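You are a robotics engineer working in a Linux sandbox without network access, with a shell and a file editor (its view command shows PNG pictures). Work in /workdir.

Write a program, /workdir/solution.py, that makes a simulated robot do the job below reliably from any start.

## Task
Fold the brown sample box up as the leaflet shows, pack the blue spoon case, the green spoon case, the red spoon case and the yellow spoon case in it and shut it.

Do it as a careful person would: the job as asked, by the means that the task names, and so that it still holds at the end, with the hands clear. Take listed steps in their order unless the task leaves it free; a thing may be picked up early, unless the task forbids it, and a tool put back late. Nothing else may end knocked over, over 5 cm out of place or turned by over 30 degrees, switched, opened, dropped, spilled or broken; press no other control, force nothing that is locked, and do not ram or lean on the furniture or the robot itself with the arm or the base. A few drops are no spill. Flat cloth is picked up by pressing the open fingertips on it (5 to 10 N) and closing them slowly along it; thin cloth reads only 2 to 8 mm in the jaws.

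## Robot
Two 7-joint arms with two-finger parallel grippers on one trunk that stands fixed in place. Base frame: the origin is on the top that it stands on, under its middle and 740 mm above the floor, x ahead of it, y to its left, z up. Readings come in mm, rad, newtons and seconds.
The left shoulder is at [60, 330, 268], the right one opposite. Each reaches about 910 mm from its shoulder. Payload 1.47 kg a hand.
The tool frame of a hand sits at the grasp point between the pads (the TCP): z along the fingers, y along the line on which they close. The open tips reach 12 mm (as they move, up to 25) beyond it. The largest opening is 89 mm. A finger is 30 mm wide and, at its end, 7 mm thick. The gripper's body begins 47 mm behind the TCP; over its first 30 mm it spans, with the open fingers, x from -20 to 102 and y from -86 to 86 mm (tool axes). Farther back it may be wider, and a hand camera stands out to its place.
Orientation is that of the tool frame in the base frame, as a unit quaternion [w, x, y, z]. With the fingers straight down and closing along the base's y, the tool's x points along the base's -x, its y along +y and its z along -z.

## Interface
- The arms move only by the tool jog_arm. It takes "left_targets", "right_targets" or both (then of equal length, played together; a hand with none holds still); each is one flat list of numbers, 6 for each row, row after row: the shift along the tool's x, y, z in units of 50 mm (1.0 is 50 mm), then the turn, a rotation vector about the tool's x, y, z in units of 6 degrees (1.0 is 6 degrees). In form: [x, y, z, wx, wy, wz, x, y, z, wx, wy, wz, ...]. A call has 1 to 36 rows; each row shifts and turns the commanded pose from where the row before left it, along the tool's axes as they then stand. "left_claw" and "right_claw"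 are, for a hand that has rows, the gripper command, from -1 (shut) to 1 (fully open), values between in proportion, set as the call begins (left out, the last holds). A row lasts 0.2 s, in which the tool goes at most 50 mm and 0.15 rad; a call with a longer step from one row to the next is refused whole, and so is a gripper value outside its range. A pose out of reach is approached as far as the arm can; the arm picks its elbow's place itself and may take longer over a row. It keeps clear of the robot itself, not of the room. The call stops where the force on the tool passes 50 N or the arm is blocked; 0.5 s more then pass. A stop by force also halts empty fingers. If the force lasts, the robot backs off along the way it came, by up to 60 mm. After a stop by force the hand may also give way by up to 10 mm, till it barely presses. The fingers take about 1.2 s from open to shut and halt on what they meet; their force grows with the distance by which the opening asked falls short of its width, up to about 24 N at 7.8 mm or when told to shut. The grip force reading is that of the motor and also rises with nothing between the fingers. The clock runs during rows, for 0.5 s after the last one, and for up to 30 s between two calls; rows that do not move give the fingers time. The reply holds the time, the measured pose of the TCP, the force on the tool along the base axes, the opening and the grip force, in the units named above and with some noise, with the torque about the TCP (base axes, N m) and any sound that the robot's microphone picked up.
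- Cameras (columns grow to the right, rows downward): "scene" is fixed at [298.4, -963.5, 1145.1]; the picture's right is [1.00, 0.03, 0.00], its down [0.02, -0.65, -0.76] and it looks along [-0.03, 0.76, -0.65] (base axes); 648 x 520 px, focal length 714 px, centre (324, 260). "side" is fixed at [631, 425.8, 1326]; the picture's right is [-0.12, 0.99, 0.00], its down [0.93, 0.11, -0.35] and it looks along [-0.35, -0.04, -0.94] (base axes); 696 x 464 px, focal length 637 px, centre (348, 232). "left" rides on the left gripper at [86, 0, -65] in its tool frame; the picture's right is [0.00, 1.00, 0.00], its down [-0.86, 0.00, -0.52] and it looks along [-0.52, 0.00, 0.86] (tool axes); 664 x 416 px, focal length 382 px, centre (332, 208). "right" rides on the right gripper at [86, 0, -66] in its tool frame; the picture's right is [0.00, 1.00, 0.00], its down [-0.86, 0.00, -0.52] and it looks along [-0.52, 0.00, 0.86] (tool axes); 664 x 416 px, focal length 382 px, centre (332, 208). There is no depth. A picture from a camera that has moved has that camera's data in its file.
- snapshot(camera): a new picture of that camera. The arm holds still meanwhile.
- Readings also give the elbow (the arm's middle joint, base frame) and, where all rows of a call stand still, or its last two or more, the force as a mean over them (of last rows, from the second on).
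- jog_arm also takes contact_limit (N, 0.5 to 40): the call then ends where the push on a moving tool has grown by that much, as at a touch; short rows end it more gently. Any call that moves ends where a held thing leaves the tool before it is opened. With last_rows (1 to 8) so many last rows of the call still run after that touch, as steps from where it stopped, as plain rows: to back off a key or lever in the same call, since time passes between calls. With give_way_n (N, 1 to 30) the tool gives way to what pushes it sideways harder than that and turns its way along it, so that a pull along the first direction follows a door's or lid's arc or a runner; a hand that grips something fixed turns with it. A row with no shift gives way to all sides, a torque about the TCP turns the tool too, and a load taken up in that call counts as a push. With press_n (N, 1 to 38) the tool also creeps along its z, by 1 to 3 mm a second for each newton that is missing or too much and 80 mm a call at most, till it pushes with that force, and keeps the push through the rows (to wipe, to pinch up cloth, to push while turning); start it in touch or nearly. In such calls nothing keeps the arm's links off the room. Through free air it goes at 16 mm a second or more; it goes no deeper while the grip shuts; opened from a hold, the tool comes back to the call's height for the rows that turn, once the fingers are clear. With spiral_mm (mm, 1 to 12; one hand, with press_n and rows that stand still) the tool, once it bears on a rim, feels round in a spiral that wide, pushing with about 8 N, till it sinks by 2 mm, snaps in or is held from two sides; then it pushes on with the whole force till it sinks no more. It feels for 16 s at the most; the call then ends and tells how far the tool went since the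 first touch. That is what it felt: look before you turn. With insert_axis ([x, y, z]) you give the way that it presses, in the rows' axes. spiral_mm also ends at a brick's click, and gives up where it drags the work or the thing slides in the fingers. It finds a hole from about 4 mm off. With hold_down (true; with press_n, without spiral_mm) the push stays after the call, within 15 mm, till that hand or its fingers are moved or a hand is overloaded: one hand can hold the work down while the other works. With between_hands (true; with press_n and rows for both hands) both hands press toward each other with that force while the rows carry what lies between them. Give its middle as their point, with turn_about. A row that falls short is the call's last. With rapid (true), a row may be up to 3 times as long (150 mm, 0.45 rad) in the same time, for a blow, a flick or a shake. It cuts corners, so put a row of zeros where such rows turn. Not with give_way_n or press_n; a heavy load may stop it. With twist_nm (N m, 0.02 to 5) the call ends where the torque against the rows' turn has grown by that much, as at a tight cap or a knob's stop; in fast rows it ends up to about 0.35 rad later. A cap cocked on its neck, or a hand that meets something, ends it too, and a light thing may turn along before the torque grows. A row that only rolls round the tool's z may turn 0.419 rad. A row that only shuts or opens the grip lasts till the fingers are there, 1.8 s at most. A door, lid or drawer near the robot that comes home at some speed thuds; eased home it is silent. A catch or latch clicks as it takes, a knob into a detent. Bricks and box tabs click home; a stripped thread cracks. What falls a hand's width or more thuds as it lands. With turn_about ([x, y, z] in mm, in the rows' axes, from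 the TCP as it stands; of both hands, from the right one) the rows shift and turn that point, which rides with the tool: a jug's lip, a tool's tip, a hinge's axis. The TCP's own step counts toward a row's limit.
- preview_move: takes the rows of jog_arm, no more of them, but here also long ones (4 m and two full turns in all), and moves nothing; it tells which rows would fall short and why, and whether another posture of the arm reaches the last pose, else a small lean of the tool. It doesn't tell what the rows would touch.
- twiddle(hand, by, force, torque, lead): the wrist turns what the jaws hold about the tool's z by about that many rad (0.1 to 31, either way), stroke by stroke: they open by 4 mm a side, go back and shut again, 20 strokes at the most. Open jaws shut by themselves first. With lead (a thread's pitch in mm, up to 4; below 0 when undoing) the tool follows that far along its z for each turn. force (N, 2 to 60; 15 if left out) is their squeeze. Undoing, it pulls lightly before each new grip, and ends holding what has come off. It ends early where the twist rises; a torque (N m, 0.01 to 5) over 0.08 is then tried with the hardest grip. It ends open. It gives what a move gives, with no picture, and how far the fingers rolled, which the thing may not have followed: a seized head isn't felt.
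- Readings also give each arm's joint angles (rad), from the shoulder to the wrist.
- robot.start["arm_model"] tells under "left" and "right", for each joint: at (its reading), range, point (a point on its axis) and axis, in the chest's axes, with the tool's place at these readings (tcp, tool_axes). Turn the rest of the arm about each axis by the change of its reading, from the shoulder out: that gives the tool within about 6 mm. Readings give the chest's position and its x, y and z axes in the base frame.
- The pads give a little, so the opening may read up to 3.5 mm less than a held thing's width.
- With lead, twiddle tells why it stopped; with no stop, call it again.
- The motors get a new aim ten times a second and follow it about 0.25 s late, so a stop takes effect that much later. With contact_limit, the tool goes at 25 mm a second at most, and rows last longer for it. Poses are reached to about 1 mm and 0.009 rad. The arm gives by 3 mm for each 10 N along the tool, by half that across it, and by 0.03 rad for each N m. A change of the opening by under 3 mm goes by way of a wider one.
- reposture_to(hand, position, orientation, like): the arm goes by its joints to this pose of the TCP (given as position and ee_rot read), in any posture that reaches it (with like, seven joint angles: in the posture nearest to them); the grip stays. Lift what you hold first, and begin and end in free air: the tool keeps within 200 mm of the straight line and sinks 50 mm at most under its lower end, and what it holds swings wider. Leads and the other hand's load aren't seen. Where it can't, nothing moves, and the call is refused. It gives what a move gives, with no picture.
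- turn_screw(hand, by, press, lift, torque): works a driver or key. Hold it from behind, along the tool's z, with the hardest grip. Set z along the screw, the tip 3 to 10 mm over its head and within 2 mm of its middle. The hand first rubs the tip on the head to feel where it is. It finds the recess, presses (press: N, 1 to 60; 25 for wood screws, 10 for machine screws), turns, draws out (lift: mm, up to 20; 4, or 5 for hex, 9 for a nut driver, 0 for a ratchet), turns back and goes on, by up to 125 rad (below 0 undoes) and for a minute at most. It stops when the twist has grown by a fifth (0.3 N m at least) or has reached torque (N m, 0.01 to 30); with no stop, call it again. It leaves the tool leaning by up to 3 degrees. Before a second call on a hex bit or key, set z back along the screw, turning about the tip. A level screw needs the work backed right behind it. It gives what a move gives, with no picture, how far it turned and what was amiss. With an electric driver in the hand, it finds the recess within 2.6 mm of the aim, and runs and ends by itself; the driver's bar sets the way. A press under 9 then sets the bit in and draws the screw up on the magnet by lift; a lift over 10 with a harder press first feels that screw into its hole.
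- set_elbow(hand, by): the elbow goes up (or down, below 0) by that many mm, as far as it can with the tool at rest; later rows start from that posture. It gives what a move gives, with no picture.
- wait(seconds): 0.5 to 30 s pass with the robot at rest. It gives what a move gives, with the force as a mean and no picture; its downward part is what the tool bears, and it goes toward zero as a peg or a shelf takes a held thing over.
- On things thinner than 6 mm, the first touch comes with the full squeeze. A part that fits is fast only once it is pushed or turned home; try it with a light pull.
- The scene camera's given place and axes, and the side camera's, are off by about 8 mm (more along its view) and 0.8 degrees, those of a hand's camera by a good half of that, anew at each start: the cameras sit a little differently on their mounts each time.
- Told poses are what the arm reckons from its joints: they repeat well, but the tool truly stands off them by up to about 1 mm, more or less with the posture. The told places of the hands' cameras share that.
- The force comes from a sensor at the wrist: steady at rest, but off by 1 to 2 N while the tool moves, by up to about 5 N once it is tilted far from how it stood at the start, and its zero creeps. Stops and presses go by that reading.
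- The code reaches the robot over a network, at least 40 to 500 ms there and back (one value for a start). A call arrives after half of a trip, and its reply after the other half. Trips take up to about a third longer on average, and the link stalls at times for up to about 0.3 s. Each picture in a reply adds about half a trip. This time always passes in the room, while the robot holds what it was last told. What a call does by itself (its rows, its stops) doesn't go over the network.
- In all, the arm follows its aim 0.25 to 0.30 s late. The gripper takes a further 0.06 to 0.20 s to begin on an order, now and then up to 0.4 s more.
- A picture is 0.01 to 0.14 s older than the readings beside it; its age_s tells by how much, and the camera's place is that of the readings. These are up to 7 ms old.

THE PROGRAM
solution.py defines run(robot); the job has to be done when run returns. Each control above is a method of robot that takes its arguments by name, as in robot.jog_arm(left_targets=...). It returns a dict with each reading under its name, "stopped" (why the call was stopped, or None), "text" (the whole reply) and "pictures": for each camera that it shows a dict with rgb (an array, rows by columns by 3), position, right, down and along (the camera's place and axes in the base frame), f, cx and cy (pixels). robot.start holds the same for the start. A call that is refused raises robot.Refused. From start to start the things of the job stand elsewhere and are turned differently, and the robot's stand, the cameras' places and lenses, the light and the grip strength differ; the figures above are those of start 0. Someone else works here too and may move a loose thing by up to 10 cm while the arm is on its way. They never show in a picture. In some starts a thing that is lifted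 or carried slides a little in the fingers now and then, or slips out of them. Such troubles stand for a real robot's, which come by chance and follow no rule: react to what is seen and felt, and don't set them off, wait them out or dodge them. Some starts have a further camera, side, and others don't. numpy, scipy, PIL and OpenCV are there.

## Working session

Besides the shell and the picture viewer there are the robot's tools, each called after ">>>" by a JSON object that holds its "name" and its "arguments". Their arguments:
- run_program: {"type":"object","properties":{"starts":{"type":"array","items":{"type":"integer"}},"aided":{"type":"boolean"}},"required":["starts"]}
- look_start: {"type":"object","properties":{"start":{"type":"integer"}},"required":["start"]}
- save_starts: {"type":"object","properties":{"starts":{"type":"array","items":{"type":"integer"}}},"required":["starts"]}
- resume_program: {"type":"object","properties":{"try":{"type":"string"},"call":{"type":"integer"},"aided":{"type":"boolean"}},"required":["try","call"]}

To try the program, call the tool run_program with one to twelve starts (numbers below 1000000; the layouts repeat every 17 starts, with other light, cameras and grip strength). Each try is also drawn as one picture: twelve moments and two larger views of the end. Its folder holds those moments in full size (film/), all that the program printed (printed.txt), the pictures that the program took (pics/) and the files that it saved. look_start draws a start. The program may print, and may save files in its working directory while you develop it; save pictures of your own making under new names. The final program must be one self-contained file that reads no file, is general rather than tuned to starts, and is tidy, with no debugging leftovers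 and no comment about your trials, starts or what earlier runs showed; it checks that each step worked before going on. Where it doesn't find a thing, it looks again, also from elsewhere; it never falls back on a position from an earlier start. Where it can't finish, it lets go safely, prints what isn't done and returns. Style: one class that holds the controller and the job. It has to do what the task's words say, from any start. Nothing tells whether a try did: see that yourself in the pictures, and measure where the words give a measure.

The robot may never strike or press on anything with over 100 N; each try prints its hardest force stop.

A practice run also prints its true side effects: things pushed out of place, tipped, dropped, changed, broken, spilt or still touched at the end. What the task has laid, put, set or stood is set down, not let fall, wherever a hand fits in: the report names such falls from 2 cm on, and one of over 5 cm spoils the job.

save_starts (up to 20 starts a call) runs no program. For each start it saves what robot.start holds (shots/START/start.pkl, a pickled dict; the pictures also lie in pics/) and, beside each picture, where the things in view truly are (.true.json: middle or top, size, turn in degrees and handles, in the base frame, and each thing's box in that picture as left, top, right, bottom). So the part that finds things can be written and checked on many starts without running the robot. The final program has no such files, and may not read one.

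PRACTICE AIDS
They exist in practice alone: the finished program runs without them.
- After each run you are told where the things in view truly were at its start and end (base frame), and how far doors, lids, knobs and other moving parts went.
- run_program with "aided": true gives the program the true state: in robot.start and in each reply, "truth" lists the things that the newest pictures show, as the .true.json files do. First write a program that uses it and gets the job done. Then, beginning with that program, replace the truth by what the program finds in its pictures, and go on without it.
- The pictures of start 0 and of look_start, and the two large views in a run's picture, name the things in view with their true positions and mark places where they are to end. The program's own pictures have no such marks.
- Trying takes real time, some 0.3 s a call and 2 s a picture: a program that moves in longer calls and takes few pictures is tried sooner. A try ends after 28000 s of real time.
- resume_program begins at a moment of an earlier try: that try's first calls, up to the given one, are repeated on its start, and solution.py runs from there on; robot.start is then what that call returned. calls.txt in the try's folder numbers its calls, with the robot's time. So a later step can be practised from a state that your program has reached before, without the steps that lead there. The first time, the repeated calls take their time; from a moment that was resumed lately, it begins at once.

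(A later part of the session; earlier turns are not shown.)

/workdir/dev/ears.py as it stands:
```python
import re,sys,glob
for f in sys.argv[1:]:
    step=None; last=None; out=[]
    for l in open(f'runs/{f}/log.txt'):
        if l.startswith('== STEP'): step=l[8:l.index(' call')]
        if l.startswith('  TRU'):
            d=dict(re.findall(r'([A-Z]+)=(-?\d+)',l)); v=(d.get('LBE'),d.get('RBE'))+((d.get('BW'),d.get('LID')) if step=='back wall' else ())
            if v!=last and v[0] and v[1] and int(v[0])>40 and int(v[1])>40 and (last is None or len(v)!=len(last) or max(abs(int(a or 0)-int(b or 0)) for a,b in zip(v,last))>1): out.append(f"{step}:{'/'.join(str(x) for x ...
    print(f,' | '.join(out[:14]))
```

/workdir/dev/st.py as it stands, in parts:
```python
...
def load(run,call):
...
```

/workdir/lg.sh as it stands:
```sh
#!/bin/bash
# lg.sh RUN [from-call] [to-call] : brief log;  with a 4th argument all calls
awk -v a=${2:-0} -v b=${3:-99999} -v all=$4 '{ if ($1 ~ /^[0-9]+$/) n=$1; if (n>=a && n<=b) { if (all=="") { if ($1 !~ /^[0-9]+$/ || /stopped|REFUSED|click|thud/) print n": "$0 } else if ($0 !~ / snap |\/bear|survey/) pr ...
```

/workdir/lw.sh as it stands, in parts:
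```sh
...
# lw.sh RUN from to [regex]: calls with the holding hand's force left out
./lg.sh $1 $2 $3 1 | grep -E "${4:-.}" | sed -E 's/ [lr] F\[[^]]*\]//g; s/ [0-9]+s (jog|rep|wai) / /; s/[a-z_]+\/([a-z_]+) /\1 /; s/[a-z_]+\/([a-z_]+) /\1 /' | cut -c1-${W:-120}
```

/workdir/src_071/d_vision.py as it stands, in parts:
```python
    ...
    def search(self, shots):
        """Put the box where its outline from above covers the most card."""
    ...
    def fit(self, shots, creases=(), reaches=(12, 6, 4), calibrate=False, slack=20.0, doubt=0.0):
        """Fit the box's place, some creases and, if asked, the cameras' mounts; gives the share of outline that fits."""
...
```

```bash
cd /workdir; for r in runs/071_start* runs/070_start* runs/066_start*; do echo "$r $(grep -B1 -m1 'STEP front wall' $r/log.txt | head -1 | grep -oE '[LR](FE|S)=[-0-9]+' | sort | tr '\n' ' ')"; done | cut -c6- | paste - - ; ./lg.sh 071_start28 | grep -E "STEP|TRU" | sed -n '8,30p' | cut -c1-110; m=$(grep "STEP front wall" runs/071_start24/log.txt | sed -n 2p | awk '{print $6}');  ./lg.sh 071_start24 $((m-24)) $m 1 | grep -v "overlook\|rise" | sed -E 's/ [0-9]+s (jog|rep|wai) / /; s/[a-z_]+\///g' | cut -c1-130
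```

```text
071_start18 LFE=82 LS=73 RFE=82 RS=74 	071_start20 LFE=80 LS=74 RFE=82 RS=73 
071_start21 LFE=75 LS=83 RFE=83 RS=76 	071_start22 LFE=81 LS=74 RFE=82 RS=76 
071_start24 LFE=85 LS=74 RFE=82 RS=75 	071_start27 
071_start28 LFE=74 LS=81 RFE=90 RS=73 	071_start29 LFE=75 LS=77 RFE=81 RS=74 
071_start32 LFE=82 LS=79 RFE=82 RS=73 	071_start33 LFE=80 LS=73 RFE=82 RS=74 
070_start20 LFE=84 LS=72 RFE=82 RS=74 	070_start21 LFE=74 LS=82 RFE=82 RS=76 
070_start23 LFE=82 LS=73 RFE=80 RS=75 	070_start26 LFE=81 LS=79 RFE=79 RS=74 
070_start29 LFE=83 LS=79 RFE=84 RS=75 	070_start30 LFE=73 LS=81 RFE=82 RS=74 
070_start31 LFE=80 LS=72 RFE=79 RS=75 	070_start32 LFE=74 LS=80 RFE=81 RS=74 
066_start0 LFE=81 LS=73 RFE=81 RS=74 	066_start12 
066_start13 LFE=81 LS=73 RFE=80 RS=74 	066_start2 LFE=79 LS=74 RFE=80 RS=73 
066_start4 LFE=81 LS=76 RFE=82 RS=74 	066_start8 LFE=81 LS=73 RFE=82 RS=72 
109: TRU ERR [-0.8 -1.5 -0.] tilt 0 LFE=-34 LS=82 LBE=-34
121: TRU ERR [0.2 -0.5 0.] tilt 0 LFE=-34 LS=80 LBE=-34
126: TRU ERR [0.2 -0.9 -0.1] tilt 0 LFE=-34 LS=80 LBE=-34
134: TRU ERR [-0.9 -0.9 0.] tilt 0 LFE=-34 LS=80 LBE=-34
156: TRU ERR [-0.2 -0.2 0.2] tilt 0 LFE=-34 LS=80 RFE=-24 LBE=-34 RBE=-25 RS=79
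156: == STEP left front ear call 156 try 0 t 254 real 469
160: TRU ERR [0.9 -0.6 0.1] tilt 0 LFE=-34 LS=80 RFE=-24 LBE=-34 RBE=-25 RS=79
166: TRU ERR [0.2 -0. 0.2] tilt 0 LFE=-34 LS=80 RFE=-24 LBE=-34 RBE=-25 RS=79
174: TRU ERR [-0.4 -0.4 0.1] tilt 0 LFE=80 LS=73 RFE=-24 LBE=-34 RBE=-25 RS=79
174: == STEP left back ear call 174 try 0 t 284 real 513
178: TRU ERR [-1.5 -0.3 0.2] tilt 0 LFE=80 LS=73 RFE=-24 LBE=-34 RBE=-25 RS=79
185: TRU ERR [-0.3 -0.1 0.6] tilt 0 LFE=80 LS=73 RFE=-24 LBE=-34 RBE=-25 RS=79
194: TRU ERR [0.1 -0.4 0.2] tilt 0 LFE=80 LS=74 RFE=-24 LBE=91 RBE=-25 RS=79
194: == STEP right front ear call 194 try 0 t 323 real 578
201: TRU ERR [0.3 0.5 0.3] tilt 0 LFE=80 LS=74 RFE=-24 LBE=91 RBE=-25 RS=79
208: TRU ERR [0.4 11.4 -0.2] tilt 0 LFE=80 LS=86 RFE=-24 LBE=87 RBE=-25 RS=79
216: TRU ERR [0.8 0.8 -0.6] tilt 0 LFE=80 LS=81 RFE=90 LBE=85 RBE=-25 RS=78
216: == STEP right back ear call 216 try 0 t 359 real 636
223: TRU ERR [0.1 0.2 -0.5] tilt 0 LFE=80 LS=81 RFE=90 LBE=85 RBE=-25 RS=78
230: TRU ERR [-0.8 -0.9 -0.7] tilt 0 LFE=77 LS=82 RFE=90 LBE=85 RBE=-25 RS=78
239: TRU ERR [-1. 0. -0.4] tilt 0 LFE=74 LS=81 RFE=90 LBE=85 RBE=91 RS=73
239: == STEP front wall call 239 try 0 t 402 real 708
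245: TRU ERR [0.3 0. -0.5] tilt 0 LFE=74 LS=81 RFE=90 LBE=85 RBE=91 RS=73
289 lift_front l F[-6.1 -1.4 20.7] R [150.1 30.2 64.7] F[-0. -0.1 0.] g60.0 
290 descend l F[-5.9 -1.3 20.8] 
291 descend l F[-5.3 -1.1 20.1] R [149.9 30. 25.8] F[0.3 -0.3 0.1] g60.0 
292 lift_front l F[-5.7 -1.3 20.2] R [121.5 31.1 48.2] F[7.2 -0.8 2.7] g61.6 
293 lift_front l F[-4.5 -0.8 19.6] R [114.2 30.2 47.1] F[-2.3 -0.9 0.7] g3.2 
294 lift_front l F[-4. -0.7 21.6] R [68.7 29.6 92.8] F[4.2 -1.2 -6.6] g3.2 
295 lift_front R [71.2 30.9 97.3] F[0.5 -0.2 0.4] g40.0 stopped in row 3 (left hand): the force on the tool passed its limit at 50
!! TROUBLE front wall stopped in row 3 (left hand): the force on the tool passed its limit at 50 N (the readings are from after th
 TEXT left joints allow a turn about the tool's z of: [1.92, -5.76] | right joints allow a turn about the tool's z of: [3.84, -3.8
 ARM left [277.7 -183.8 27.1] x [-1. -0.1 -0.] q [1.1 0.5 0. 2.1 0.2 0.3 -2.] el [137.1 165.1 504.1] model el [130.1 162.2 503.5]
 ARM right [364.6 -272.5 97.3] x [1. 0.1 0.] q [0. -0.3 0.2 2.8 0.1 0.7 -0.] el [16.1 -323.1 562.] model el [17.8 -338. 562.5]
296 grip R [71.4 31. 96.2] F[0.2 -0.1 -0.3] g56.0 
297 let_go R [71.4 30.7 106.6] F[0.3 -0.4 -0.5] g56.0 
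299 let_go L [-30.4 -44.6 36.] F[-0.1 -0.1 -0.5] g0.0 
 FIT 0.92 [326.4 -200. -81.6] RS=82 RFE=80 RBE=90 LS=78 LFE=80 LBE=90 FW=37 WT=29 IW=9
 TRU ERR [-0.8 1.6 0.4] tilt 0 FW=41 WT=32 IW=1 RFE=82 RS=80 LFE=85 LS=77 RBE=91 LBE=86
== STEP front wall call 304 try 1 t 606 real 1025
```

```bash
cd /workdir; python dev/ears.py 071_start{18,20,21,22,24,29,32,33} | sed 's/None//g; s/right back ear/RBE/; s/front wall/FW/g; s/back wall/BW/g'; ./lg.sh 071_start28 195 209 1 | sed -E 's/ [0-9]+s (jog|rep|wai) / /; s/[a-z_]+\///g' | cut -c1-140; grep -E "^20[2-7] " runs/071_start28/log.txt | sed 's/  */ /g' | cut -c1-140 | grep bear
```

```text
071_start18 RBE:91/92 | FW:86/92 | BW:85/91// | BW:91/92/39/1 | lid:91/92
071_start20 RBE:91/93 | FW:83/93 | FW:81/93 | red:80/86 | BW:80/86// | lid:80/86 | lid:89/90
071_start21 RBE:82/92 | BW:82/82// | BW:91/92/40/1 | BW:91/92/42/1 | lid:91/92
071_start22 RBE:90/89 | FW:86/89 | FW:83/89 | green:83/86 | BW:83/86// | BW:90/89// | lid:90/89
071_start24 RBE:91/92 | FW:86/92 | FW:84/91 | green:84/88 | BW:84/88// | BW:90/92// | lid:90/92 | lid:90/90
071_start29 RBE:80/90 | FW:80/86 | red:80/84 | BW:80/84// | BW:91/90// | lid:91/90 | lid:89/89
071_start32 RBE:88/93 | FW:88/86 | green:84/86 | yellow:84/82 | BW:84/82// | lid:84/82 | lid:90/90
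071_start33 RBE:91/90 | FW:86/90 | green:84/90 | red:84/85 | BW:84/85// | BW:90/90/37/ | lid:90/90
195 travel L [231.3 -159.2 170.5] F[0.2 0.9 0.1] g0.0 
196 travel R [-39.7 -50.2 124.7] F[-0.1 0.1 0.1] g0.0 
197 travel L [229.2 -159. 234.7] F[0.1 0.6 -0.6] g0.0 
198 travel L [71.4 133.2 234.8] F[0.2 0.3 -0.7] g0.0 
199 travel L [71. 132.8 125.1] F[-0.1 0.6 -0.1] g0.0 
 FIT 0.97 [303.5 -14.7 94.3] LS=74 LFE=80 LBE=90 RS=79 RFE=-25 RBE=-21
 TRU ERR [0.3 0.5 0.3] tilt 0 LFE=80 LS=74 RFE=-24 LBE=91 RBE=-25 RS=79
202 descend R [-39. -50. 124.7] F[-0.2 0. 0.4] g0.0 
203 descend R [-39.2 -48.9 34.5] F[-0.1 0.1 0.1] g0.0 
204 press R [-38.7 -48.9 28.6] F[0. 0.6 0.7] g0.0 
 FIT 0.70 [302.6 -13.6 94.8] LS=74 LFE=80 LBE=90 RS=86 RFE=-22 RBE=-21
 TRU ERR [0.4 11.4 -0.2] tilt 0 LFE=80 LS=86 RFE=-24 LBE=87 RBE=-25 RS=79
209 descend L [70.8 132. 125.] F[-0.1 0.3 -0.3] g0.0 r F[-2.3 5.4 16.8] 
205 342s jog tuck_ear/press/bear R [-38.6 -49.4 27.4] F[-1. 2.1 7.2] g0.0 
206 344s jog tuck_ear/press/bear R [-38.4 -49.7 27. ] F[-2.3 5.2 14.7] g0.0 
207 345s jog tuck_ear/press/bear R [-38.3 -50.1 26.8] F[-2.6 6.1 17.5] g0.0 
```

```bash
cd /workdir; cat src/d_vision.py
```

```text
    # ------------------------------------------------------------------ pictures

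    def snap(self, hand):
        """A picture of a hand's camera, with what the robot hides in it marked."""
        picture = self.robot.snapshot(camera=hand)['pictures'][hand]
        shot = SimpleNamespace(
            hand=hand, rgb=np.asarray(picture['rgb']), eye=np.array(picture['position'], float), f=picture['f'],
            axes=np.column_stack([picture['right'], picture['down'], picture['along']]),
            centre=np.array([picture['cx'], picture['cy']]) - .5, warmth=None,
            balls={name: self.balls_now(name)[0] for name in HANDS})
        red, green, blue = cv2.split(cv2.blur(np.float32(shot.rgb), (3, 3)))
        dark = (np.maximum(red, blue) < 62) & (red - blue < .3 * (red + 10))
        dark = cv2.morphologyEx(np.uint8(dark), cv2.MORPH_OPEN, np.ones((7, 7)))
        rays = unit(self.rays(shot, grid(*map(range, dark.shape[::-1]))[::2, ::2])).astype(np.float32)
        column = [(shoulder * (1, 1, 0) + UP * z, FOOT_RADIUS + 4)
                  for shoulder in self.shoulder.values() for z in range(0, 300, 35)]
        pole = [(U * x + UP * z, r) for x, z, r in ((0, 0, 52), (0, 40, 56), (45, 85, 50), (-35, 85, 50))]
        held = [(self.pose(hand)[0] + 20 * self.pose(hand)[1][:, 2], 42)] * bool(self.load[hand])
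        hidden = np.zeros(rays.shape[:2], bool)
        for middle, radius in [*zip(shot.balls[OTHER[hand]], RADII + 8), *column, *pole, *held]:
            off = middle - shot.eye
            hidden |= rays @ off.astype(np.float32) > np.sqrt(max(dot(off, off) - radius ** 2, 0))
        hidden = cv2.resize(hidden.T.astype(np.uint8), dark.shape[::-1], interpolation=cv2.INTER_NEAREST)
        shot.hidden = (cv2.dilate(dark, np.ones((7, 7))) | hidden) > 0
        return shot

    def camera(self, shot, mounts=None):
        """Where a picture was taken from and the camera's axes, with the error of its mount taken out."""
        mount = (self.mounts if mounts is None else mounts)[HANDS.index(shot.hand)]
        return shot.eye + shot.axes @ mount[:3], shot.axes @ Rotation.from_rotvec(mount[3:], degrees=True).as_matrix()

    def rays(self, shot, pixels, mounts=None):
        flat = (pixels - shot.centre) / shot.f
        return np.concatenate([flat, np.ones_like(flat[..., :1])], -1) @ self.camera(shot, mounts)[1].T

    def pixels(self, shot, points):
        eye, turn = self.camera(shot)
        local = (points - eye) @ turn
        return shot.centre + shot.f * local[..., :2] / np.maximum(local[..., 2:], 1e-3)

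    def sample(self, shot, image, points):
        """An image's values where rows of points are seen; NaN outside it."""
        pixels = np.clip(self.pixels(shot, points), -9, 9999).astype(np.float32)
        return cv2.remap(image, pixels, None, cv2.INTER_LINEAR, borderValue=np.nan)

    @staticmethod
    def cast(eye, rays, height=0.0):
        """Where rays from an eye meet a level plane."""
        return eye + rays * (eye[2] - height) / np.maximum(-rays[..., 2:], .08 * norm(rays)[..., None])

    def balanced(self, shot):
        return cv2.GaussianBlur(shot.rgb.astype(np.float32) + 4, (0, 0), .7) / self.tints[shot.hand]

    def warmth(self, shot):
        """How much browner than grey each pixel is: about 0.5 on card, 0 on the table, NaN where hidden."""
        if shot.warmth is None:
            red, green, blue = np.moveaxis(self.balanced(shot), -1, 0)
            warmth = np.log(red / blue)
            share = (green - blue) / np.maximum(red - blue, 1)
            other = cv2.blur(((warmth > .3) & ((share < .25) | (warmth > 1.25))).astype(np.float32), (5, 5)) > .5
            shot.warmth = np.where(shot.hidden | other, np.nan, np.clip(warmth, -.05, .8)).astype(np.float32)
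        return shot.warmth

    def balance(self, shots):
        """Take each camera's colour cast from the grey that fills most of its pictures."""
        for hand in {shot.hand for shot in shots}:
            colours = np.concatenate([shot.rgb[::6, ::6].reshape(-1, 3) for shot in shots if shot.hand == hand]) + 4.0
            ratios = np.log(colours / colours[:, 1:2])[colours[:, 1] > 80]
            grey = np.zeros(3)
            for reach in (.25, .12, .08):
                grey = np.median(ratios[abs(ratios - grey).max(1) < reach], axis=0)
            self.tints[hand] = np.exp(grey).astype(np.float32)

    # ------------------------------------------------------------------ finding the box

    def shadow(self, eye, place, shape):
        """The corners of each panel as cast on the table from an eye."""
        corners = self.cast(eye, spread(place, np.concatenate(list(shape.values()))) - eye)[:, :2]
        return np.split(corners, np.cumsum([len(panel) for panel in shape.values()])[:-1])

    @staticmethod
    def raster(polygons, corner, size, cell):
        mask = np.zeros(size, np.uint8)
        for polygon in polygons:
            hull = cv2.convexHull(np.int32(np.round((polygon - corner)[:, ::-1] / cell * 16)))
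            cv2.fillConvexPoly(mask, hull, 1, shift=4)
        return mask

    def plan_view(self, shot, corner, size, cell):
        """A picture laid on the table: 1 for card, -1 for anything else, 0 where hidden or too far."""
        ground = grid(np.arange(size[0]) * cell + corner[0], np.arange(size[1]) * cell + corner[1], [0])[:, :, 0]
        card = np.nan_to_num(np.clip((self.sample(shot, self.warmth(shot), ground) - .2) / .08, -1, 1))
        return card * (norm(ground - shot.eye) < 2.3 * shot.eye[2])

    def search(self, shots):
        """Put the box where its outline from above covers the most card."""
        cell, size = 5.0, (260, 400)
        card = sum(self.plan_view(shot, MAP_CORNER, size, cell) for shot in shots)
        card = np.clip(card, -1, 1).astype(np.float32)
        best = 0.0
        for angle in range(0, 360, 4):
            outline = [spread((0, 0, angle), corners)[:, :2] for corners in panels(self.folds).values()]
            mask = self.raster(outline, -60 * cell, (121, 121), cell)
            score = cv2.filter2D(card, -1, mask.astype(np.float32), borderType=cv2.BORDER_CONSTANT) / mask.sum()
            if score.max() > best:
                best = score.max()
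                self.place = np.r_[MAP_CORNER[:2] + cell * np.array(np.unravel_index(score.argmax(), size)), angle]
        return best

    def scan(self, shots, states, strides=()):
        """Take the set of crease angles and, by these strides, the place whose silhouette covers the most card."""
        corner, size, cell = self.place[:2] - 450, (360, 360), 2.5
        cards = [(self.camera(shot)[0], self.plan_view(shot, corner, size, cell)) for shot in shots]
        shapes = [panels({**self.folds, **state}) for state in states]

        def score(place, state):
            return sum((card * self.raster(self.shadow(eye, place, shapes[state]), corner, size, cell)).sum()
                       for eye, card in cards) - .3 * state

        best = 0
        for stride in [*strides, 0]:
            moves = np.r_[[0 * U], np.eye(3), -np.eye(3)] * (stride, stride, stride / 3)
            for _ in range(6 * bool(stride)):
                move = max(moves, key=lambda move: score(self.place + move, best))
                self.place = self.place + move
                if not move.any():
                    break
            best = max(range(len(states)), key=lambda state: score(self.place, state))
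        self.folds = {**self.folds, **states[best]}
        return score(self.place, best)

    def contour(self, shot, reach):
        """Points of the box's silhouette, as shares of pairs of corners, and the card's edge seen near each."""
        eye = self.camera(shot)[0]
        polygons = self.shadow(eye, self.place, panels(self.folds))
        corners, pairs, first = np.concatenate(polygons), [], 0
        for polygon in polygons:
            hull = cv2.convexHull(np.float32(polygon), returnPoints=False)[:, 0] + first
            first += len(polygon)
            for a, b in zip(hull, np.roll(hull, -1)):
                count = min(int(norm(corners[b] - corners[a]) / 6), 40)
                pairs += [(a, b, (k + .5) / count) for k in range(count)]
        a, b, share = (np.array(column) for column in zip(*pairs))
        points = corners[a] + (corners[b] - corners[a]) * share[:, None]
        normals = unit(corners[b] - corners[a])[:, ::-1] * (1, -1)
        mask = self.raster(polygons, self.place[:2] - 500, (1000, 1000), 1.0)
        outer = ~np.any([mask[tuple(np.clip(np.round(points + normals * d - self.place[:2] + 500), 0, 999).astype(int).T)]
                         for d in (2, 5)], axis=0)
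        offsets = np.arange(-reach - 3, reach + 3.1, .5)
        lines = points[:, None] + normals[:, None] * offsets[:, None]
        lines = np.concatenate([lines, 0 * lines[..., :1]], -1)
        windows = np.lib.stride_tricks.sliding_window_view(self.sample(shot, self.warmth(shot), lines), 13, axis=1)
        inside, outside = windows[..., :6].mean(2), windows[..., 7:].mean(2)
        drop = np.where((inside > .16) & (outside < np.clip(inside / 2, .1, .3)), inside - outside, 0)
        found = np.argmax(drop * np.exp(-(offsets[6:-6] / reach) ** 2 * (.7 if reach > 6 else .1)), axis=1)
        rows = np.arange(len(points))
        shown = outer & (norm(points - eye[:2]) < 1.9 * eye[2]) & np.isfinite(drop + inside + outside)[:, len(offsets) // 2 - 6]
        good = shown & (drop[rows, found] > .12) & np.isfinite(inside + outside)[rows, np.minimum(found + 2, drop.shape[1] - 1)]
        return SimpleNamespace(a=a[good], b=b[good], share=share[good, None], normals=normals[good], shown=shown.sum(),
                               pixels=self.pixels(shot, lines[rows, found + 6])[good],
                               close=(abs(offsets[found + 6])[good] < 2.6).sum())

    def fit(self, shots, creases=(), reaches=(12, 6, 4), calibrate=False, slack=20.0, doubt=0.0):
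        """Fit the box's place, some creases and, if asked, the cameras' mounts; gives the share of outline that fits."""
        spreads = np.r_[slack, slack, .4 * slack, np.full(len(creases), 8.0), np.tile([3, 3, 7, .35, .35, .35], 2 * calibrate)]
        prior = np.r_[self.place, [self.folds.get(name, 0.0) for name in creases], np.zeros(12 * calibrate)]
        values = np.r_[prior[:3 + len(creases)], self.mounts.ravel()[:12 * calibrate]]

        def unpack(x):
            return (x[:3], {**self.folds, **dict(zip(creases, x[3:]))}, x[-12:].reshape(2, 6) if calibrate else self.mounts)

        def misses(x):
            place, folds, mounts = unpack(x)
            corners, parts = spread(place, np.concatenate(list(panels(folds).values()))), []
            for shot, seen in zip(shots, contours):
                eye = self.camera(shot, mounts)[0]
                model = self.cast(eye, corners[seen.a] * (1 - seen.share) + corners[seen.b] * seen.share - eye)
                miss = model - self.cast(eye, self.rays(shot, seen.pixels, mounts))
                parts.append(dot(miss[:, :2], seen.normals) * np.minimum(1, 350 / norm(model - eye)))
            miss = np.concatenate(parts) / scale
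            return np.r_[np.sign(miss) * np.sqrt(np.log1p(miss ** 2)), 2 * (x - prior) / spreads]

        for reach in reaches:
            contours, scale = [self.contour(shot, reach) for shot in shots], reach / 4
            values = least_squares(misses, values, x_scale=spreads, max_nfev=12).x
            self.place, self.folds, self.mounts = unpack(values)
        contours = [self.contour(shot, 4) for shot in shots]
        return (sum(seen.close for seen in contours) + doubt * 15) / (sum(seen.shown for seen in contours) + 15)

    # ------------------------------------------------------------------ finding the cases

    def sight_case(self, shot, colour, strength=1.0):
        """How well a picture shows a case, a dark outline round its colour and a pale spoon, and where."""
        def slopes(image):
            return np.dstack([cv2.Sobel(np.float32(image), cv2.CV_32F, *order) / 8 for order in ((1, 0), (0, 1))])

        def match(image, template):
            return cv2.filter2D(image, -1, np.float32(template), borderType=cv2.BORDER_CONSTANT)

        hue, saturation, value = np.moveaxis(cv2.cvtColor(self.balanced(shot) / 255, cv2.COLOR_RGB2HSV), -1, 0)
        low, high, vivid = HUES[colour]
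        tinge = np.clip(1.5 * saturation / (vivid * strength) - .5, 0, 1) * ((hue - low) % 360 < high - low) * (value > .09)
        labels, _ = ndimage.label(cv2.dilate(np.uint8(cv2.blur(tinge, (3, 3)) > .6), np.ones((9, 9))))
        eye, best, steps = self.camera(shot)[0], (0.0, None), np.arange(-80.0, 81)
        for label in np.argsort(-np.bincount(labels.ravel())[1:])[:4] + 1:
            points = self.cast(eye, self.rays(shot, np.argwhere(labels == label)[:, ::-1]), 13.0)
            middle, extent = (points.min(0) + points.max(0)) / 2, np.ptp(points, axis=0).max()
            if not 25 < extent < 170 or norm(middle - eye) > 1.7 * eye[2] or self.support(middle) < 0:
                continue
            plane = middle + grid(steps, steps, [0])[:, :, 0]
            seen = np.nan_to_num(self.sample(shot, tinge, plane))
            edge = np.nan_to_num(slopes(-np.log(self.sample(shot, value * (1 - saturation) + .06, plane))))
            edge /= norm(edge)[..., None] + .04
            for angle in range(0, 180, 3):
                corners = spread((*middle[:2], angle), CASE_CORNERS)
                whole, spoon = (self.raster([self.cast(eye, points - eye, 13.0)[:, :2]], middle[:2] - 55, (111, 111), 1.0)
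                                for points in (corners, middle + (corners - middle) * (.3, .2, 0) + 6 * UP))
                outline = slopes(cv2.GaussianBlur(np.float32(whole), (0, 0), .8))
                score = sum(match(edge[..., k], outline[..., k]) for k in (0, 1)) / norm(outline).sum()
                score *= np.clip(5 * match(seen, whole / whole.sum() - .5 * spoon / spoon.sum()), 0, 1)
                if score.max() > best[0]:
                    best = score.max(), np.r_[plane[np.unravel_index(score.argmax(), score.shape)][:2], angle]
        return best

    def spot_cases(self, shots, colours):
        """Note where these cases are and give those that were seen; in its known place a case may be pale with glare."""
        seen = set()
        for colour in colours:
            for strength in (1.0, .35)[:1 + (colour in self.cases)]:
                score, place = max((self.sight_case(shot, colour, strength) for shot in shots), key=lambda s: s[0])
                known = score > .15 and colour in self.cases and abs(wrap(place - self.cases[colour], 180)).max() < 7
                if known or score * strength > .42:
                    self.cases[colour] = place
                    seen.add(colour)
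                    break
        return seen

    # ------------------------------------------------------------------ mapping the room

    def depth(self, first, second):
        """Points on the edges that two pictures of one camera, a step apart, both show."""
        (eye, turn), (other_eye, other_turn) = self.camera(first), self.camera(second)
        across = unit(other_eye - eye)
        common = axes(turn[:, 2] - across * dot(turn[:, 2], across), across)
        size = first.hidden.shape[::-1] if abs(dot(across, turn[:, 0])) > .7 else first.hidden.shape
        lens, level_lens = (np.array([[first.f, 0, x], [0, first.f, y], [0, 0, 1]])
                            for x, y in (first.centre, np.divide(size, 2)))
        warps = [level_lens @ common.T @ own @ np.linalg.inv(lens) for own in (turn, other_turn)]
        greys = [cv2.warpPerspective(cv2.GaussianBlur(cv2.cvtColor(shot.rgb, cv2.COLOR_RGB2GRAY), (0, 0), .9), warp, size,
                                     borderMode=cv2.BORDER_REPLICATE) for shot, warp in zip((first, second), warps)]
        matcher = cv2.StereoSGBM_create(0, 160, 7, P1=200, P2=800, disp12MaxDiff=1, preFilterCap=63,
                                        uniquenessRatio=25, speckleWindowSize=60, speckleRange=1)
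        shifts = matcher.compute(*(np.pad(grey, ((0, 0), (160, 0)), 'edge') for grey in greys))[:, 160:] / 16
        slope_x, slope_y = (abs(cv2.Sobel(greys[0], cv2.CV_32F, *order)) / 8 for order in ((1, 0), (0, 1)))
        hidden, other_hidden = (cv2.warpPerspective(np.uint8(shot.hidden), warp, size, borderValue=1)
                                for shot, warp in zip((first, second), warps))
        rows, columns = np.nonzero((shifts > 20) & (slope_x > 2.2) & (slope_x > .6 * slope_y) & (hidden == 0))
        matched = np.int32(columns - shifts[rows, columns])
        keep = (matched > 6) & (other_hidden[rows, np.maximum(matched, 0)] == 0)
        rows, columns = rows[keep], columns[keep]
        rays = np.c_[columns, rows, np.ones(len(rows))] @ np.linalg.inv(level_lens).T @ common.T
        points = eye + rays * (first.f * norm(other_eye - eye) / shifts[rows, columns])[:, None]
        return points[(points[:, 2] > -12) & (norm(points - eye) < 700)]

    def robot_parts(self):
        """Points that fill the pole between the arms, its foot and its bracket."""
        points = grid(np.arange(-80, 81, CELL), np.arange(-50, 51, CELL), np.arange(0, 450, CELL)).reshape(-1, 3)
        x, y, z = points.T
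        return points[(np.hypot(x, y) < np.where(z < 70, 50, 25)) | ((abs(y) < 35) & (z > 60) & (z < 110))]

    def chart(self, points, inside):
        """Make the fields of distance from things and from where a wall might stand."""
        def distances(solids):
            cells = np.round((solids - MAP_CORNER) / CELL).astype(int)
            empty = np.ones(MAP_SHAPE, bool)
            empty[tuple(cells[np.all((cells >= 0) & (cells < MAP_SHAPE), axis=1)].T)] = False
            return ndimage.distance_transform_edt(empty, CELL)

        self.inside = np.concatenate([self.inside, inside])
        walls = ConvexHull(self.inside[:, :2]).equations
        ground = MAP_CORNER[:2] + CELL * grid(*map(range, MAP_SHAPE[:2]))
        within = -(ground @ walls[:, :2].T + walls[:, 2]).max(-1)
        self.things = points
        self.field = np.minimum(distances(np.concatenate([points, self.robot_parts()])), within[..., None])
        self.ground = np.minimum(cKDTree(points[:, :2]).query(ground)[0], np.maximum(within, 28 + within / 10))

    @staticmethod
    def discs(middles, radii):
        return (np.asarray(middles)[:, None] + heading(np.arange(0, 360, 15)) * np.reshape(radii, (-1, 1, 1))).reshape(-1, 3)

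    def table_edges(self, points):
        """Long lines at the table's height with the robot and the box on one side: half-planes, and points on them."""
        stands = np.array([self.place, *self.shoulder.values(), *self.cases.values()])[:, :2]
        cells = np.unique(np.round(points[:, :2] / 6), axis=0) * 6
        lines, ends = [], []
        for _ in range(8):
            normals = heading(np.arange(0, 180, .5))[:, :2]
            votes = np.array([np.histogram(cells @ normal, 800, (-1600, 1600))[0] for normal in normals])
            votes = ndimage.convolve1d(votes, [1, 2, 1], axis=1)
            turn, step = np.unravel_index(votes.argmax(), votes.shape)
            normal, offset = normals[turn], step * 4.0 - 1598
            on = abs(cells @ normal - offset) < 9
            along = normal[::-1] * (1, -1)
            marks = 20 * np.unique(np.round(cells[on] @ along / 20))
            cells = cells[~on]
            unbroken = marks[:-7][marks[7:] - marks[:-7] == 140]
            sides = np.sign(offset - stands @ normal)
            if len(unbroken) and np.ptp(marks) >= 260 and abs(sides.sum()) == len(sides):
                lines.append(np.r_[-normal, offset] * sides[0])
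                ends += [np.r_[normal * offset + along * mark, 0] for mark in (unbroken[0], unbroken[-1] + 140)]
        return np.reshape(lines, (-1, 3)), np.reshape(ends, (-1, 3))

    def map_room(self, triples):
        """Sort what the stereo pictures show into the robot, the box, the table's edges and other things."""
        clouds = []
        for middle, *others in triples:
            points = np.concatenate([self.depth(middle, other) for other in others])
            off = np.min([(norm(points[:, None] - balls) - RADII).min(1) for balls in middle.balls.values()], axis=0)
            clouds.append(points[off > 25])
        points = np.concatenate(clouds)
        points = points[self.off_robot(points) > 12]
        corner, size = self.place[:2] - 500, (500, 500)
        outline = [spread(self.place, corners)[:, :2] for corners in panels(self.folds).values()]
        on_box = cv2.dilate(self.raster(outline, corner, size, 2.0), np.ones((9, 9)))
        points = points[on_box[tuple(np.clip((points[:, :2] - corner) / 2, 0, 499).astype(int).T)] == 0]
        cells, index, counts = np.unique(np.round(points / 6), axis=0, return_inverse=True, return_counts=True)
        points = np.stack([np.bincount(index.ravel(), column) for column in points.T], -1) / counts[:, None]
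        crowd = np.array([counts[near].sum() for near in cKDTree(points).query_ball_point(points, 18)])
        extent = cKDTree(points).query_ball_point(points, 40, return_length=True)
        tall = (points[:, 2] > 9) & (crowd > 60) & (extent > 25)
        alone = cKDTree(np.r_[points[tall, :2], [[0, 0]]]).query(points[:, :2])[0] > 14
        self.table, ends = self.table_edges(points[alone & (points[:, 2] < 9)])
        things = points[tall | ~alone & (crowd > 60) & (abs(points[:, 2] - 8) < 12)]
        things = things[(self.support(things) > 12) | (things[:, 2] > 20)]
        things[:, 2] = np.maximum(things[:, 2], 0)
        tree = cKDTree(things[:, :2])
        _, groups = connected_components(tree.sparse_distance_matrix(tree, 15))
        things = things[np.isin(groups, groups[self.off_robot(things) > np.where(things[:, 2] > 30, 75, 130)])]
        unseen = things[things[:, 2] > 100, None] + UP * np.arange(20, 360, 20)[:, None]
        work = np.r_[spread(self.place, edges(self.folds)), np.reshape(list(self.cases.values()), (-1, 3))]
        self.chart(np.r_[things, unseen.reshape(-1, 3)], np.r_[things, ends, self.discs(work, 150)])

    def support(self, points):
        """How far points lie inside the table's edges."""
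        return (points[..., :2] @ self.table[:, :2].T + self.table[:, 2]).min(-1, initial=999)

    # ------------------------------------------------------------------ looking round

    def lookouts(self, hand, targets):
        """Free poses to look down from, and which of the targets each shows."""
        spots = grid(np.arange(0, 520, 50), np.arange(-700, 701, 50), [LOOKOUT]).reshape(-1, 3)
        turns = np.array([axes(-UP, heading(angle)) for angle in range(0, 360, 30)])
        points, turns = np.repeat(spots, len(turns), 0), np.tile(turns, (len(spots), 1, 1))
        free = np.min([self.room(hand, points + turns @ step, turns) for step in (0 * U, *STEREO_STEPS)], axis=0) > 10
        points, turns = points[free], turns[free]
        eyes = points + turns @ CAMERA_PLACE
        sight = targets - eyes[:, None]
        local = sight @ (turns @ CAMERA_AXES)
        right, down = np.moveaxis(local[..., :2] / np.maximum(local[..., 2:], 1), -1, 0)
        shown = (abs(right) < .72) & (down > -.42) & (down < np.where(abs(right) < .25, .08, .4))
        for foot in (*self.shoulder.values(), 0 * U):
            flat, off = sight[..., :2], foot[:2] - eyes[:, None, :2]
            nearest = flat * np.clip(dot(off, flat) / np.maximum(dot(flat, flat), 1), 0, 1)[..., None]
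            shown &= norm(nearest - off) > FOOT_RADIUS
        return list(zip(points, turns)), shown

    def views(self, targets, hands=HANDS, again=.1):
        """Go to one lookout after the other, each the best for what is least seen yet; yields the hand."""
        options = [(hand, pose, shown) for hand in hands for pose, shown in zip(*self.lookouts(hand, targets))]
        weights = np.ones((len(options), len(targets)))
        shown = np.array([option[2] for option in options]).reshape(weights.shape)
        sides = np.array([option[1][1][:, 0] for option in options])
        for _ in range(min(len(options), 16)):
            far = np.array([norm(pose[0] - self.aim[hand][0]) for hand, pose, _ in options])
            best = int(np.argmax((weights * shown).sum(1) * (1 - far / 4000)))
            hand, pose, seen = options[best]
            gain = (weights[best] * seen).mean()
            alike = (1 + sides @ sides[best]) / 2
            weights[:, seen] *= (again + (1 - again) * again * (1 - alike))[:, None]
            try:
                self.travel({hand: pose})
            except Trouble:
                weights[best] = 0
                continue
            yield hand, gain

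    def stereo(self, hand):
        """Three pictures of a hand's camera: from where it is and from a step along each of its picture's axes."""
        start, shots = self.aim[hand], [self.snap(hand)]
        for step in STEREO_STEPS:
            self.jog({hand: [moved(start, start[1] @ step)]}, rest=1)
            shots.append(self.snap(hand))
        return shots
```

```bash
cd /workdir; cat > dev/errs.py <<'E'
import re,sys,numpy as np
for f in sys.argv[1:]:
    step=ctx=fit=''; low=[]
    for l in open(f'runs/{f}/log.txt'):
        if l.startswith('== STEP'): step=l[8:l.index(' call')]
        elif ' snap ' in l: p=l.split(); n=p[0]; ctx=p[3] if len(p)>3 else ''
        elif l.startswith('  FIT'): fit=l
        elif l.startswith('  TRU') and step:
            e=np.array(re.search(r'ERR \[(.*?)\]',l)[1].split(),float); sh=float(fit.split()[1])
            T={k:int(v) for k,v in re.findall(r'([A-Z]+)=(-?\d+)',l)}; E={k:int(v) for k,v in re.findall(r'([A-Z]+)=(-?\d+)',fit)}
            bad=[f'{k}:{E.get(k,0)}/{T[k]}' for k in T if abs(E.get(k,0)-T[k])>22]
            if np.hypot(*e[:2])>3.5 or abs(e[2])>1.5 or bad: print(f[-2:],n,step,ctx.replace('/look/snap','').replace('confirm/look','confirm'),sh,e,*bad)
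            elif sh<.8: low.append(f"{n}:{sh}")
    print(f[-2:],'low',*low)
E
python dev/errs.py 071_start{18,20,21,22,24,29,32,33} | cut -c1-150
```

```text
18 495 green confirm 0.97 [ 0.6 -3.7 -0.8]
18 566 back wall settle 0.8 [ 1.1 -3.9  0.2]
18 598 lid settle 0.88 [ 1.  -3.8  0.1]
18 low 152:0.74
20 240 right back ear confirm 0.99 [4.  1.7 1.2]
20 437 flap confirm 0.99 [-1.1  3.6  0.5]
20 low 481:0.79 496:0.77
21 650 back wall settle 0.49 [ 1.9 -0.3 -0.3] BW:3/40 LID:56/1
21 654 back wall locate 0.48 [ 1.8 -0.3 -0.2] BW:8/40 LID:48/1
21 656 back wall locate/find_box/snap 0.49 [ 1.8 -0.3 -0.2] BW:8/40 LID:49/1
21 722 lid settle 0.91 [ 2.2 -0.6  0. ] BW:87/42
21 low 450:0.69 530:0.0
22 low
24 92 right side confirm 0.95 [3.6 0.3 0. ]
24 364 left wing confirm 0.97 [-2.2  3.1  0.3]
24 low
29 187 right side confirm 1.0 [-4.4 -0.5 -0.8]
29 295 left front ear confirm 1.0 [-2.9 -2.2  0.3]
29 333 right front ear confirm 0.28 [-3.1 13.9 -1.8]
29 551 right wing settle 0.91 [-2.1  3.5  0.4]
29 587 right wing settle 0.9 [-2.3  4.   0.5]
29 663 red confirm 0.95 [-2.8  2.3  0. ]
29 low 267:0.77
32 543 red confirm 1.0 [-2.  -3.2 -0.7]
32 low 125:0.73 179:0.74 286:0.79
33 low 566:0.79
```

```bash
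cd /workdir; show(){ n=$(grep "STEP $2" runs/$1/log.txt | sed -n ${3}p | grep -oE "call [0-9]+" | cut -c6-); ./lg.sh $1 $n $((n+$4)) 1 | grep -v "travel\|overlook\|FIT" | sed -E 's/ [0-9]+s (jog|rep|wai) / /; s/[a-z_]+\///g; s/(TRU ERR [^]]*\]).*/\1/' | tail -n +2 | cut -c1-125; }; echo == 18; show 071_start18 red 1 17; echo == 20; show 071_start20 blue 1 50
```

```text
== 18
== STEP red call 500 try 0 t 883 real 1475
501 grip L [22.7 41.9 125.1] F[-0.5 0.2 0.1] g0.0 R [-223.4 -31.5 125.8] F[-0.2 -0. -0.1] g0.0 
503 grip L [373.3 115.5 124.9] F[-0.4 -0. 0.3] g52.4 
 CASE red [251. 520.6 81.] 0.44 true ([251.0, 521.0, 14.0], 81.0, 0)
505 take L [373.4 116.5 62.1] F[-0.4 0.5 0.] g52.4 
506 take L [373.4 116.3 32.8] F[-0.6 0.1 -0.1] g52.4 
507 grip L [373.4 116.3 32.8] F[-0.6 0.2 0.7] g35.9 
508 rise L [373.4 116.8 125.4] F[-0.5 0.2 0.] g35.9 
 TRU ERR [0.1 -2. -0.3]
511 set_down L [-29.3 42. 125.1] F[-0.5 -0. -0.3] g35.9 
512 set_down L [-29.2 41. 53.2] F[-0.7 -0.1 0.2] g35.9 stopped in row 17 (left hand): the force on the tool changed by as muc
513 grip L [-28.8 42.1 53.2] F[-0.5 0.2 -0.2] g44.0 
514 rise L [-28.9 41.9 125.2] F[-0.4 0.1 -0.2] g44.0 
 CASE red [285. 114. 174.] 0.41 true ([282.0, 114.0, 13.0], -6.0, 0)
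== STEP yellow call 515 try 0 t 911 real 1519
516 grip L [-29.2 41.7 125.3] F[-0.4 0.2 -0.1] g0.0 R [-225.2 -31.4 125.8] F[0.1 -0.2 -0.5] g0.0 
== 20
== STEP blue call 457 try 0 t 819 real 1397
460 grip R [-426.7 122. 124.6] F[0.1 -0.1 -0.3] g52.1 
 CASE blue [253.1 225.8 90.] 0.68 true ([252.0, 225.0, 14.0], 89.0, 0)
462 take R [-425.4 121.7 61.6] F[-0.3 -0.1 -0.1] g52.1 
463 take R [-425.6 122.2 32.5] F[-0.1 -0.3 -0.1] g52.1 
464 grip R [-425.6 122.2 32.8] F[0.1 -0. 0.2] g35.9 
465 rise R [-424.7 121.1 125.] F[-0.3 -0.1 -0.5] g35.9 
 TRU ERR [0.4 1. 0.3]
468 set_down R [-28.9 42.1 124.5] F[-0.3 -0.1 -0.7] g35.9 
469 set_down R [-29. 42.2 55.] F[-0.2 -0.2 -0.5] g35.9 stopped in row 16 (right hand): the force on the tool changed by as mu
470 rise R [-28.9 41.2 125.1] F[-0.3 -0.1 -0.5] g35.9 
472 set_down 
473 set_down R [-427.5 120.5 32.8] F[0. 0.1 1.8] g35.9 
474 grip R [-426.8 120.1 31.9] F[-0.2 -0.3 -0.4] g44.0 
!! TROUBLE blue stopped in row 16 (right hand): the force on the tool changed by as much as was asked; the commanded pose now
 TEXT left joints allow a turn about the tool's z of: [4.538, -1.745] | right joints allow a turn about the tool's z of: [3.8
 ARM left [406.5 530.5 170.4] x [-0.3 0.9 0.] q [-0.5 -0.2 -0. 2.4 -0. 0.9 1.4] el [65. 333. 566.2] model el [65. 332.9 565.6
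 ARM right [253.2 225.4 31.9] x [0. 1. 0.] q [1.2 0.6 0. 1.7 -0. 0.8 -0.3] el [136. -126. 470.8] model el [131.5 -124.5 471.1
475 grip R [-426.8 120.2 31.9] F[-0.2 -0. 0.] g59.9 
476 let_go R [-427. 120.1 41.9] F[-0.2 -0.2 -0.5] g59.9 
477 rise R [-427.4 120.1 125.8] F[-0. -0.3 -0.3] g59.9 
 TRU ERR [0.7 1.4 0.3]
== STEP blue call 481 try 1 t 867 real 1466
 CASE blue [254.2 228. 90.] 0.71 true ([253.0, 226.0, 14.0], 90.0, 0)
484 grip L [-663.2 362.8 270.2] F[0.3 -0.2 0.] g0.0 R [-403. 105.9 270.] F[-0. -0.6 0.] g0.0 
487 grip L [-422.7 133.8 125.] F[0. -0.2 0.2] g52.1 
 CASE blue [254. 226.1 90.] 0.81 true ([253.0, 226.0, 14.0], 90.0, 0)
489 take L [-423.6 125.1 61.7] F[0.2 -0.3 0.2] g52.1 
490 take L [-424.2 122.4 41.1] F[1. -0.1 1.7] g52.1 stopped in row 6 (left hand): the force on the tool changed by as much as
!! TROUBLE blue stopped in row 6 (left hand): the force on the tool changed by as much as was asked; the commanded pose now l
 TEXT left joints allow a turn about the tool's z of: [5.76, -1.571] | right joints allow a turn about the tool's z of: [1.39
 ARM left [258.8 225.6 41.1] x [-0. 1. 0.] q [0.4 -0.3 0. 3. 0.1 0.6 1.9] el [17. 350. 561.9] model el [16.7 350.6 561.8]
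 ARM right [163.2 56.7 250.2] x [0.9 -0.4 0.] q [1.3 -0.2 0. 2.2 -0. 1.2 1.8] el [54. -349.8 564.9] model el [54.7 -349.7 565
491 let_go L [-424.4 123. 50.3] F[0.2 -0.7 -0.3] g52.1 
492 rise L [-424.9 123.2 124.6] F[0.1 0.3 -0.1] g52.1 
 TRU ERR [0.1 3.1 0.7]
== STEP blue call 496 try 2 t 891 real 1500
 CASE blue [238.9 252.3 90.] 0.73 true ([239.0, 252.0, 14.0], 90.0, 0)
499 grip L [-423.2 124.3 221.6] F[0.6 -0.5 0.2] g0.0 R [-277.8 9. 269.8] F[-0.5 -0. 0.] g0.0 
502 grip L [-428.7 104.7 125.1] F[0.7 -0. 0.] g52.1 
 CASE blue [239.2 253.1 90.] 0.71 true ([239.0, 252.0, 14.0], 90.0, 0)
504 take L [-443.6 110.6 64.8] F[0.1 -0.3 0.3] g52.1 
505 take L [-450. 113.6 37.1] F[0.4 -0.5 4.2] g52.1 
506 grip L [-450.2 112.9 36.4] F[-0.1 -0.9 4.5] g35.9 
507 rise L [-451.6 112.8 124.8] F[0.8 -0.5 0.5] g35.9 
```

```bash
cd /workdir; show(){ n=$(grep "STEP $2" runs/$1/log.txt | sed -n ${3}p | grep -oE "call [0-9]+" | cut -c6-); ./lg.sh $1 $((n+$5)) $((n+$4)) 1 | grep -v "overlook\|FIT\|TEXT\|ARM" | sed -E 's/ [0-9]+s (jog|rep|wai) / /; s/[a-z_]+\///g; s/(TRU ERR [^]]*\]).*/\1/' | tail -n +2 | cut -c1-125; }; echo == 33; show 071_start33 green 1 22 2; echo == 21; show 071_start21 blue 1 32 2;  show 071_start21 green 1 14 2; python - <<'E'
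import pickle
s=pickle.load(open('shots/0/start.pkl','rb')); print(s['arm_model']['left']['range'])
E
```

```text
== 33
471 grip L [280.2 100.2 124.7] F[-0.2 0.5 -0.5] g51.9 
 CASE green [259.2 385.6 93.] 0.28 true ([260.0, 387.0, 14.0], -87.0, 0)
473 take L [262.6 98.6 63.9] F[0.2 0.2 -0.3] g51.9 
474 take L [254.5 97.9 34.4] F[-0.3 -0. -0.2] g51.9 
475 grip L [254.7 97.4 35.1] F[-0.1 0.2 -0.3] g0.0 
476 grip L [254.7 97.4 35.1] F[-0.1 -0. -0.4] g51.9 
!! TROUBLE green the green case is not in the fingers
477 let_go L [257.6 98.1 44.8] F[-0.4 0.2 -0.6] g51.9 
478 rise L [257.5 98.6 125.1] F[-0.2 -0. -0.2] g51.9 
 TRU ERR [-1.3 0.7 0.7]
== STEP green call 481 try 1 t 740 real 1339
482 travel R [17.1 83.9 270.] F[-0.6 -0.3 -0.3] g0.0 
 CASE green [261.4 474.8 93.] 0.66 true ([261.0, 475.0, 14.0], -87.0, 0)
484 grip L [258.5 97. 124.7] F[-0.1 0.1 -0.1] g0.0 R [16.7 82.7 270.2] F[-0.1 -0. -0.1] g0.0 
485 travel L [423.7 176. 250.2] F[-0.8 0.5 0.1] g0.0 
486 travel R [-184. 173.6 124.8] F[-0.1 0.2 -0.4] g0.0 
487 travel R [276.3 76.1 124.9] F[-0.3 0.2 -0.2] g0.0 
488 grip R [276.3 76.2 124.9] F[-0.2 0.4 -0.5] g51.7 
 CASE green [260. 476.9 93.] 0.74 true ([261.0, 475.0, 14.0], -87.0, 0)
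490 take R [314.3 92.1 58.6] F[-0.2 0.1 -0.8] g51.7 
== 21
 CASE blue [250.8 322.9 90.] 0.84 true ([251.0, 322.0, 14.0], 89.0, 0)
490 take L [535.4 -48.4 61.5] F[-0.4 -0.3 0.1] g51.5 
491 take L [534.9 -44.3 31.7] F[-0. -0.5 0.3] g51.5 
492 grip L [535.1 -44.6 31.8] F[-0.1 -0.5 0.5] g37.4 
493 rise L [535.3 -44.1 125.3] F[-0.1 -0.7 0.3] g22.3 
494 travel L [535.2 -44.3 125.2] F[-0.3 -0.1 0.2] g0.0 stopped (left hand): the held thing left the tool
!! TROUBLE blue stopped (left hand): the held thing left the tool
 TRU ERR [0.4 -0. -0.4]
== STEP blue call 498 try 1 t 974 real 1691
499 travel L [457.7 -86.2 270.] F[-0.1 -0.3 0.2] g0.0 
 CASE blue [242.9 323.7 90.] 0.66 true ([245.0, 322.0, 14.0], 90.0, 0)
501 travel L [779.4 -6.6 249.8] F[-0.2 -0.4 0.5] g0.0 
502 travel R [42. -174.5 124.7] F[-0.1 0. -0.1] g0.0 
503 travel R [534.6 -51.5 125.5] F[0.1 -0. 0.] g0.0 
504 grip R [534.6 -51.5 125.4] F[0.2 0.1 -0.3] g51.8 
 CASE blue [244.6 321.8 90.] 0.83 true ([245.0, 322.0, 14.0], 90.0, 0)
506 take R [533.3 -44.5 63.2] F[-0. -0.1 0.2] g51.8 
507 take R [533.8 -40.2 32.4] F[0.1 0.2 -0.1] g51.8 
508 grip R [534. -40.3 32.5] F[-0.1 0.1 0.5] g37.4 
509 rise R [533.7 -40.1 124.8] F[-0.3 0.3 -0.3] g37.4 
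510 travel R [22.6 -42. 124.7] F[0.3 0.3 -0.2] g37.4 
 TRU ERR [0.9 -0.1 -0.1]
512 set_down R [23.3 -41.6 124.6] F[0.2 -0. -0.2] g37.4 
513 set_down R [23.2 -42.4 33.6] F[0.2 0.2 0.] g37.1 stopped in row 19 (right hand): the force on the tool changed by as much
514 grip R [23.2 -42.4 33.7] F[-0.1 0.4 0.1] g44.6 
515 rise R [23. -41.8 125.3] F[0.1 0.2 -0.4] g44.6 
 CASE blue [291.1 -183.5 6.] 0.56 true ([291.0, -184.0, 13.0], 5.0, 0)
== STEP green call 516 try 0 t 1014 real 1749
517 grip L [778.4 -10.5 249.8] F[0.2 -0.3 0.1] g0.0 R [23. -41.9 125.] F[0. 0.3 0.] g0.0 
518 travel R [579.8 -65. 124.8] F[0.2 -0.4 -0.4] g0.0 
519 grip R [579.6 -65.1 125.] F[0.2 -0.3 -0.4] g51.8 
 CASE green [256.8 414.1 84.] 0.58 true ([257.0, 419.0, 14.0], 84.0, 0)
521 take R [601.8 -62.2 62.7] F[0.2 0.1 0.] g51.8 
522 take R [616.5 -60.8 36.5] F[0.5 -0. 0.] g51.8 
523 grip R [616.2 -60.8 36.1] F[0.2 -0. -0.1] g0.0 
524 grip R [616.2 -60.8 36.] F[0.3 0.1 -0.1] g51.8 
!! TROUBLE green the green case is not in the fingers
525 let_go R [611.7 -61.8 44.6] F[0.5 -0.2 -0.3] g51.8 
526 rise R [611.5 -61.4 125.] F[0.3 -0. -0.1] g51.8 
 TRU ERR [-1.1 0.1 -0.1]
[[-3.05433, 3.05433], [-2.02458, 2.05949], [-3.05433, 3.05433], [-0.05236, 3.15905], [-3.05433, 3.05433], [-1.65806, 3.10669], [-3.05433, 3.05433]]
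```

```bash
cd /workdir; n=$(grep "STEP right wing" runs/071_start29/log.txt | sed -n 2p | grep -oE "call [0-9]+" | cut -c6-); ./lg.sh 071_start29 $((n-32)) $((n+24)) 1 | grep -v "overlook\|TEXT\|ARM\|travel\|descend\|rise" | sed -E 's/ [0-9]+s (jog|rep|wai) / /; s/[a-z_]+\///g; s/ [lr] F\[[^]]*\]//g; s/(TRU ERR [^]]*\]).*(RW=[-0-9]*).*/\1 \2/; s/(FIT[^]]*\]).*/\1/' | cut -c1-100; grep -h "prise" runs/071_start*/log.txt | wc -l;  grep -h "catch_edge/descend" runs/071_start*/log.txt | wc -l
```

```text
545 crease L [-184.5 140.1 26.8] F[-0.2 -0.2 0.1] g0.0 
546 crease L [-184.5 62.4 32.8] F[-0.4 0.2 0.1] g0.0 
547 crease L [-183.9 63. 93.] F[-0.1 0. -0.2] g0.0 
548 let_go L [-184.5 62.7 102.9] F[-0.5 0.2 -0.1] g0.0 R [-185.4 -62.9 27.2] F[1.7 -1.6 5.2] g0.0 
 FIT 0.91 [307.6 296.8 91.4]
 TRU ERR [-2.1 3.5 0.4] RW=20
!! TROUBLE right wing the right wing stands at only 18 degrees
 FIT 0.94 [309.1 297.6 91.1]
 TRU ERR [-1.3 1.9 0.1] RW=20
== STEP right wing call 555 try 1 t 1003 real 1793
 FIT 0.99 [309.7 296.3 90.9]
 TRU ERR [-2.7 1.3 -0.1] RW=20
563 press R [-184.9 -58.4 27.5] F[-0.2 0.3 2.9] g0.0 
 FIT 1.00 [310.9 298.5 90.7]
 TRU ERR [-1.5 1.1 -0.3] RW=20
788
110
```

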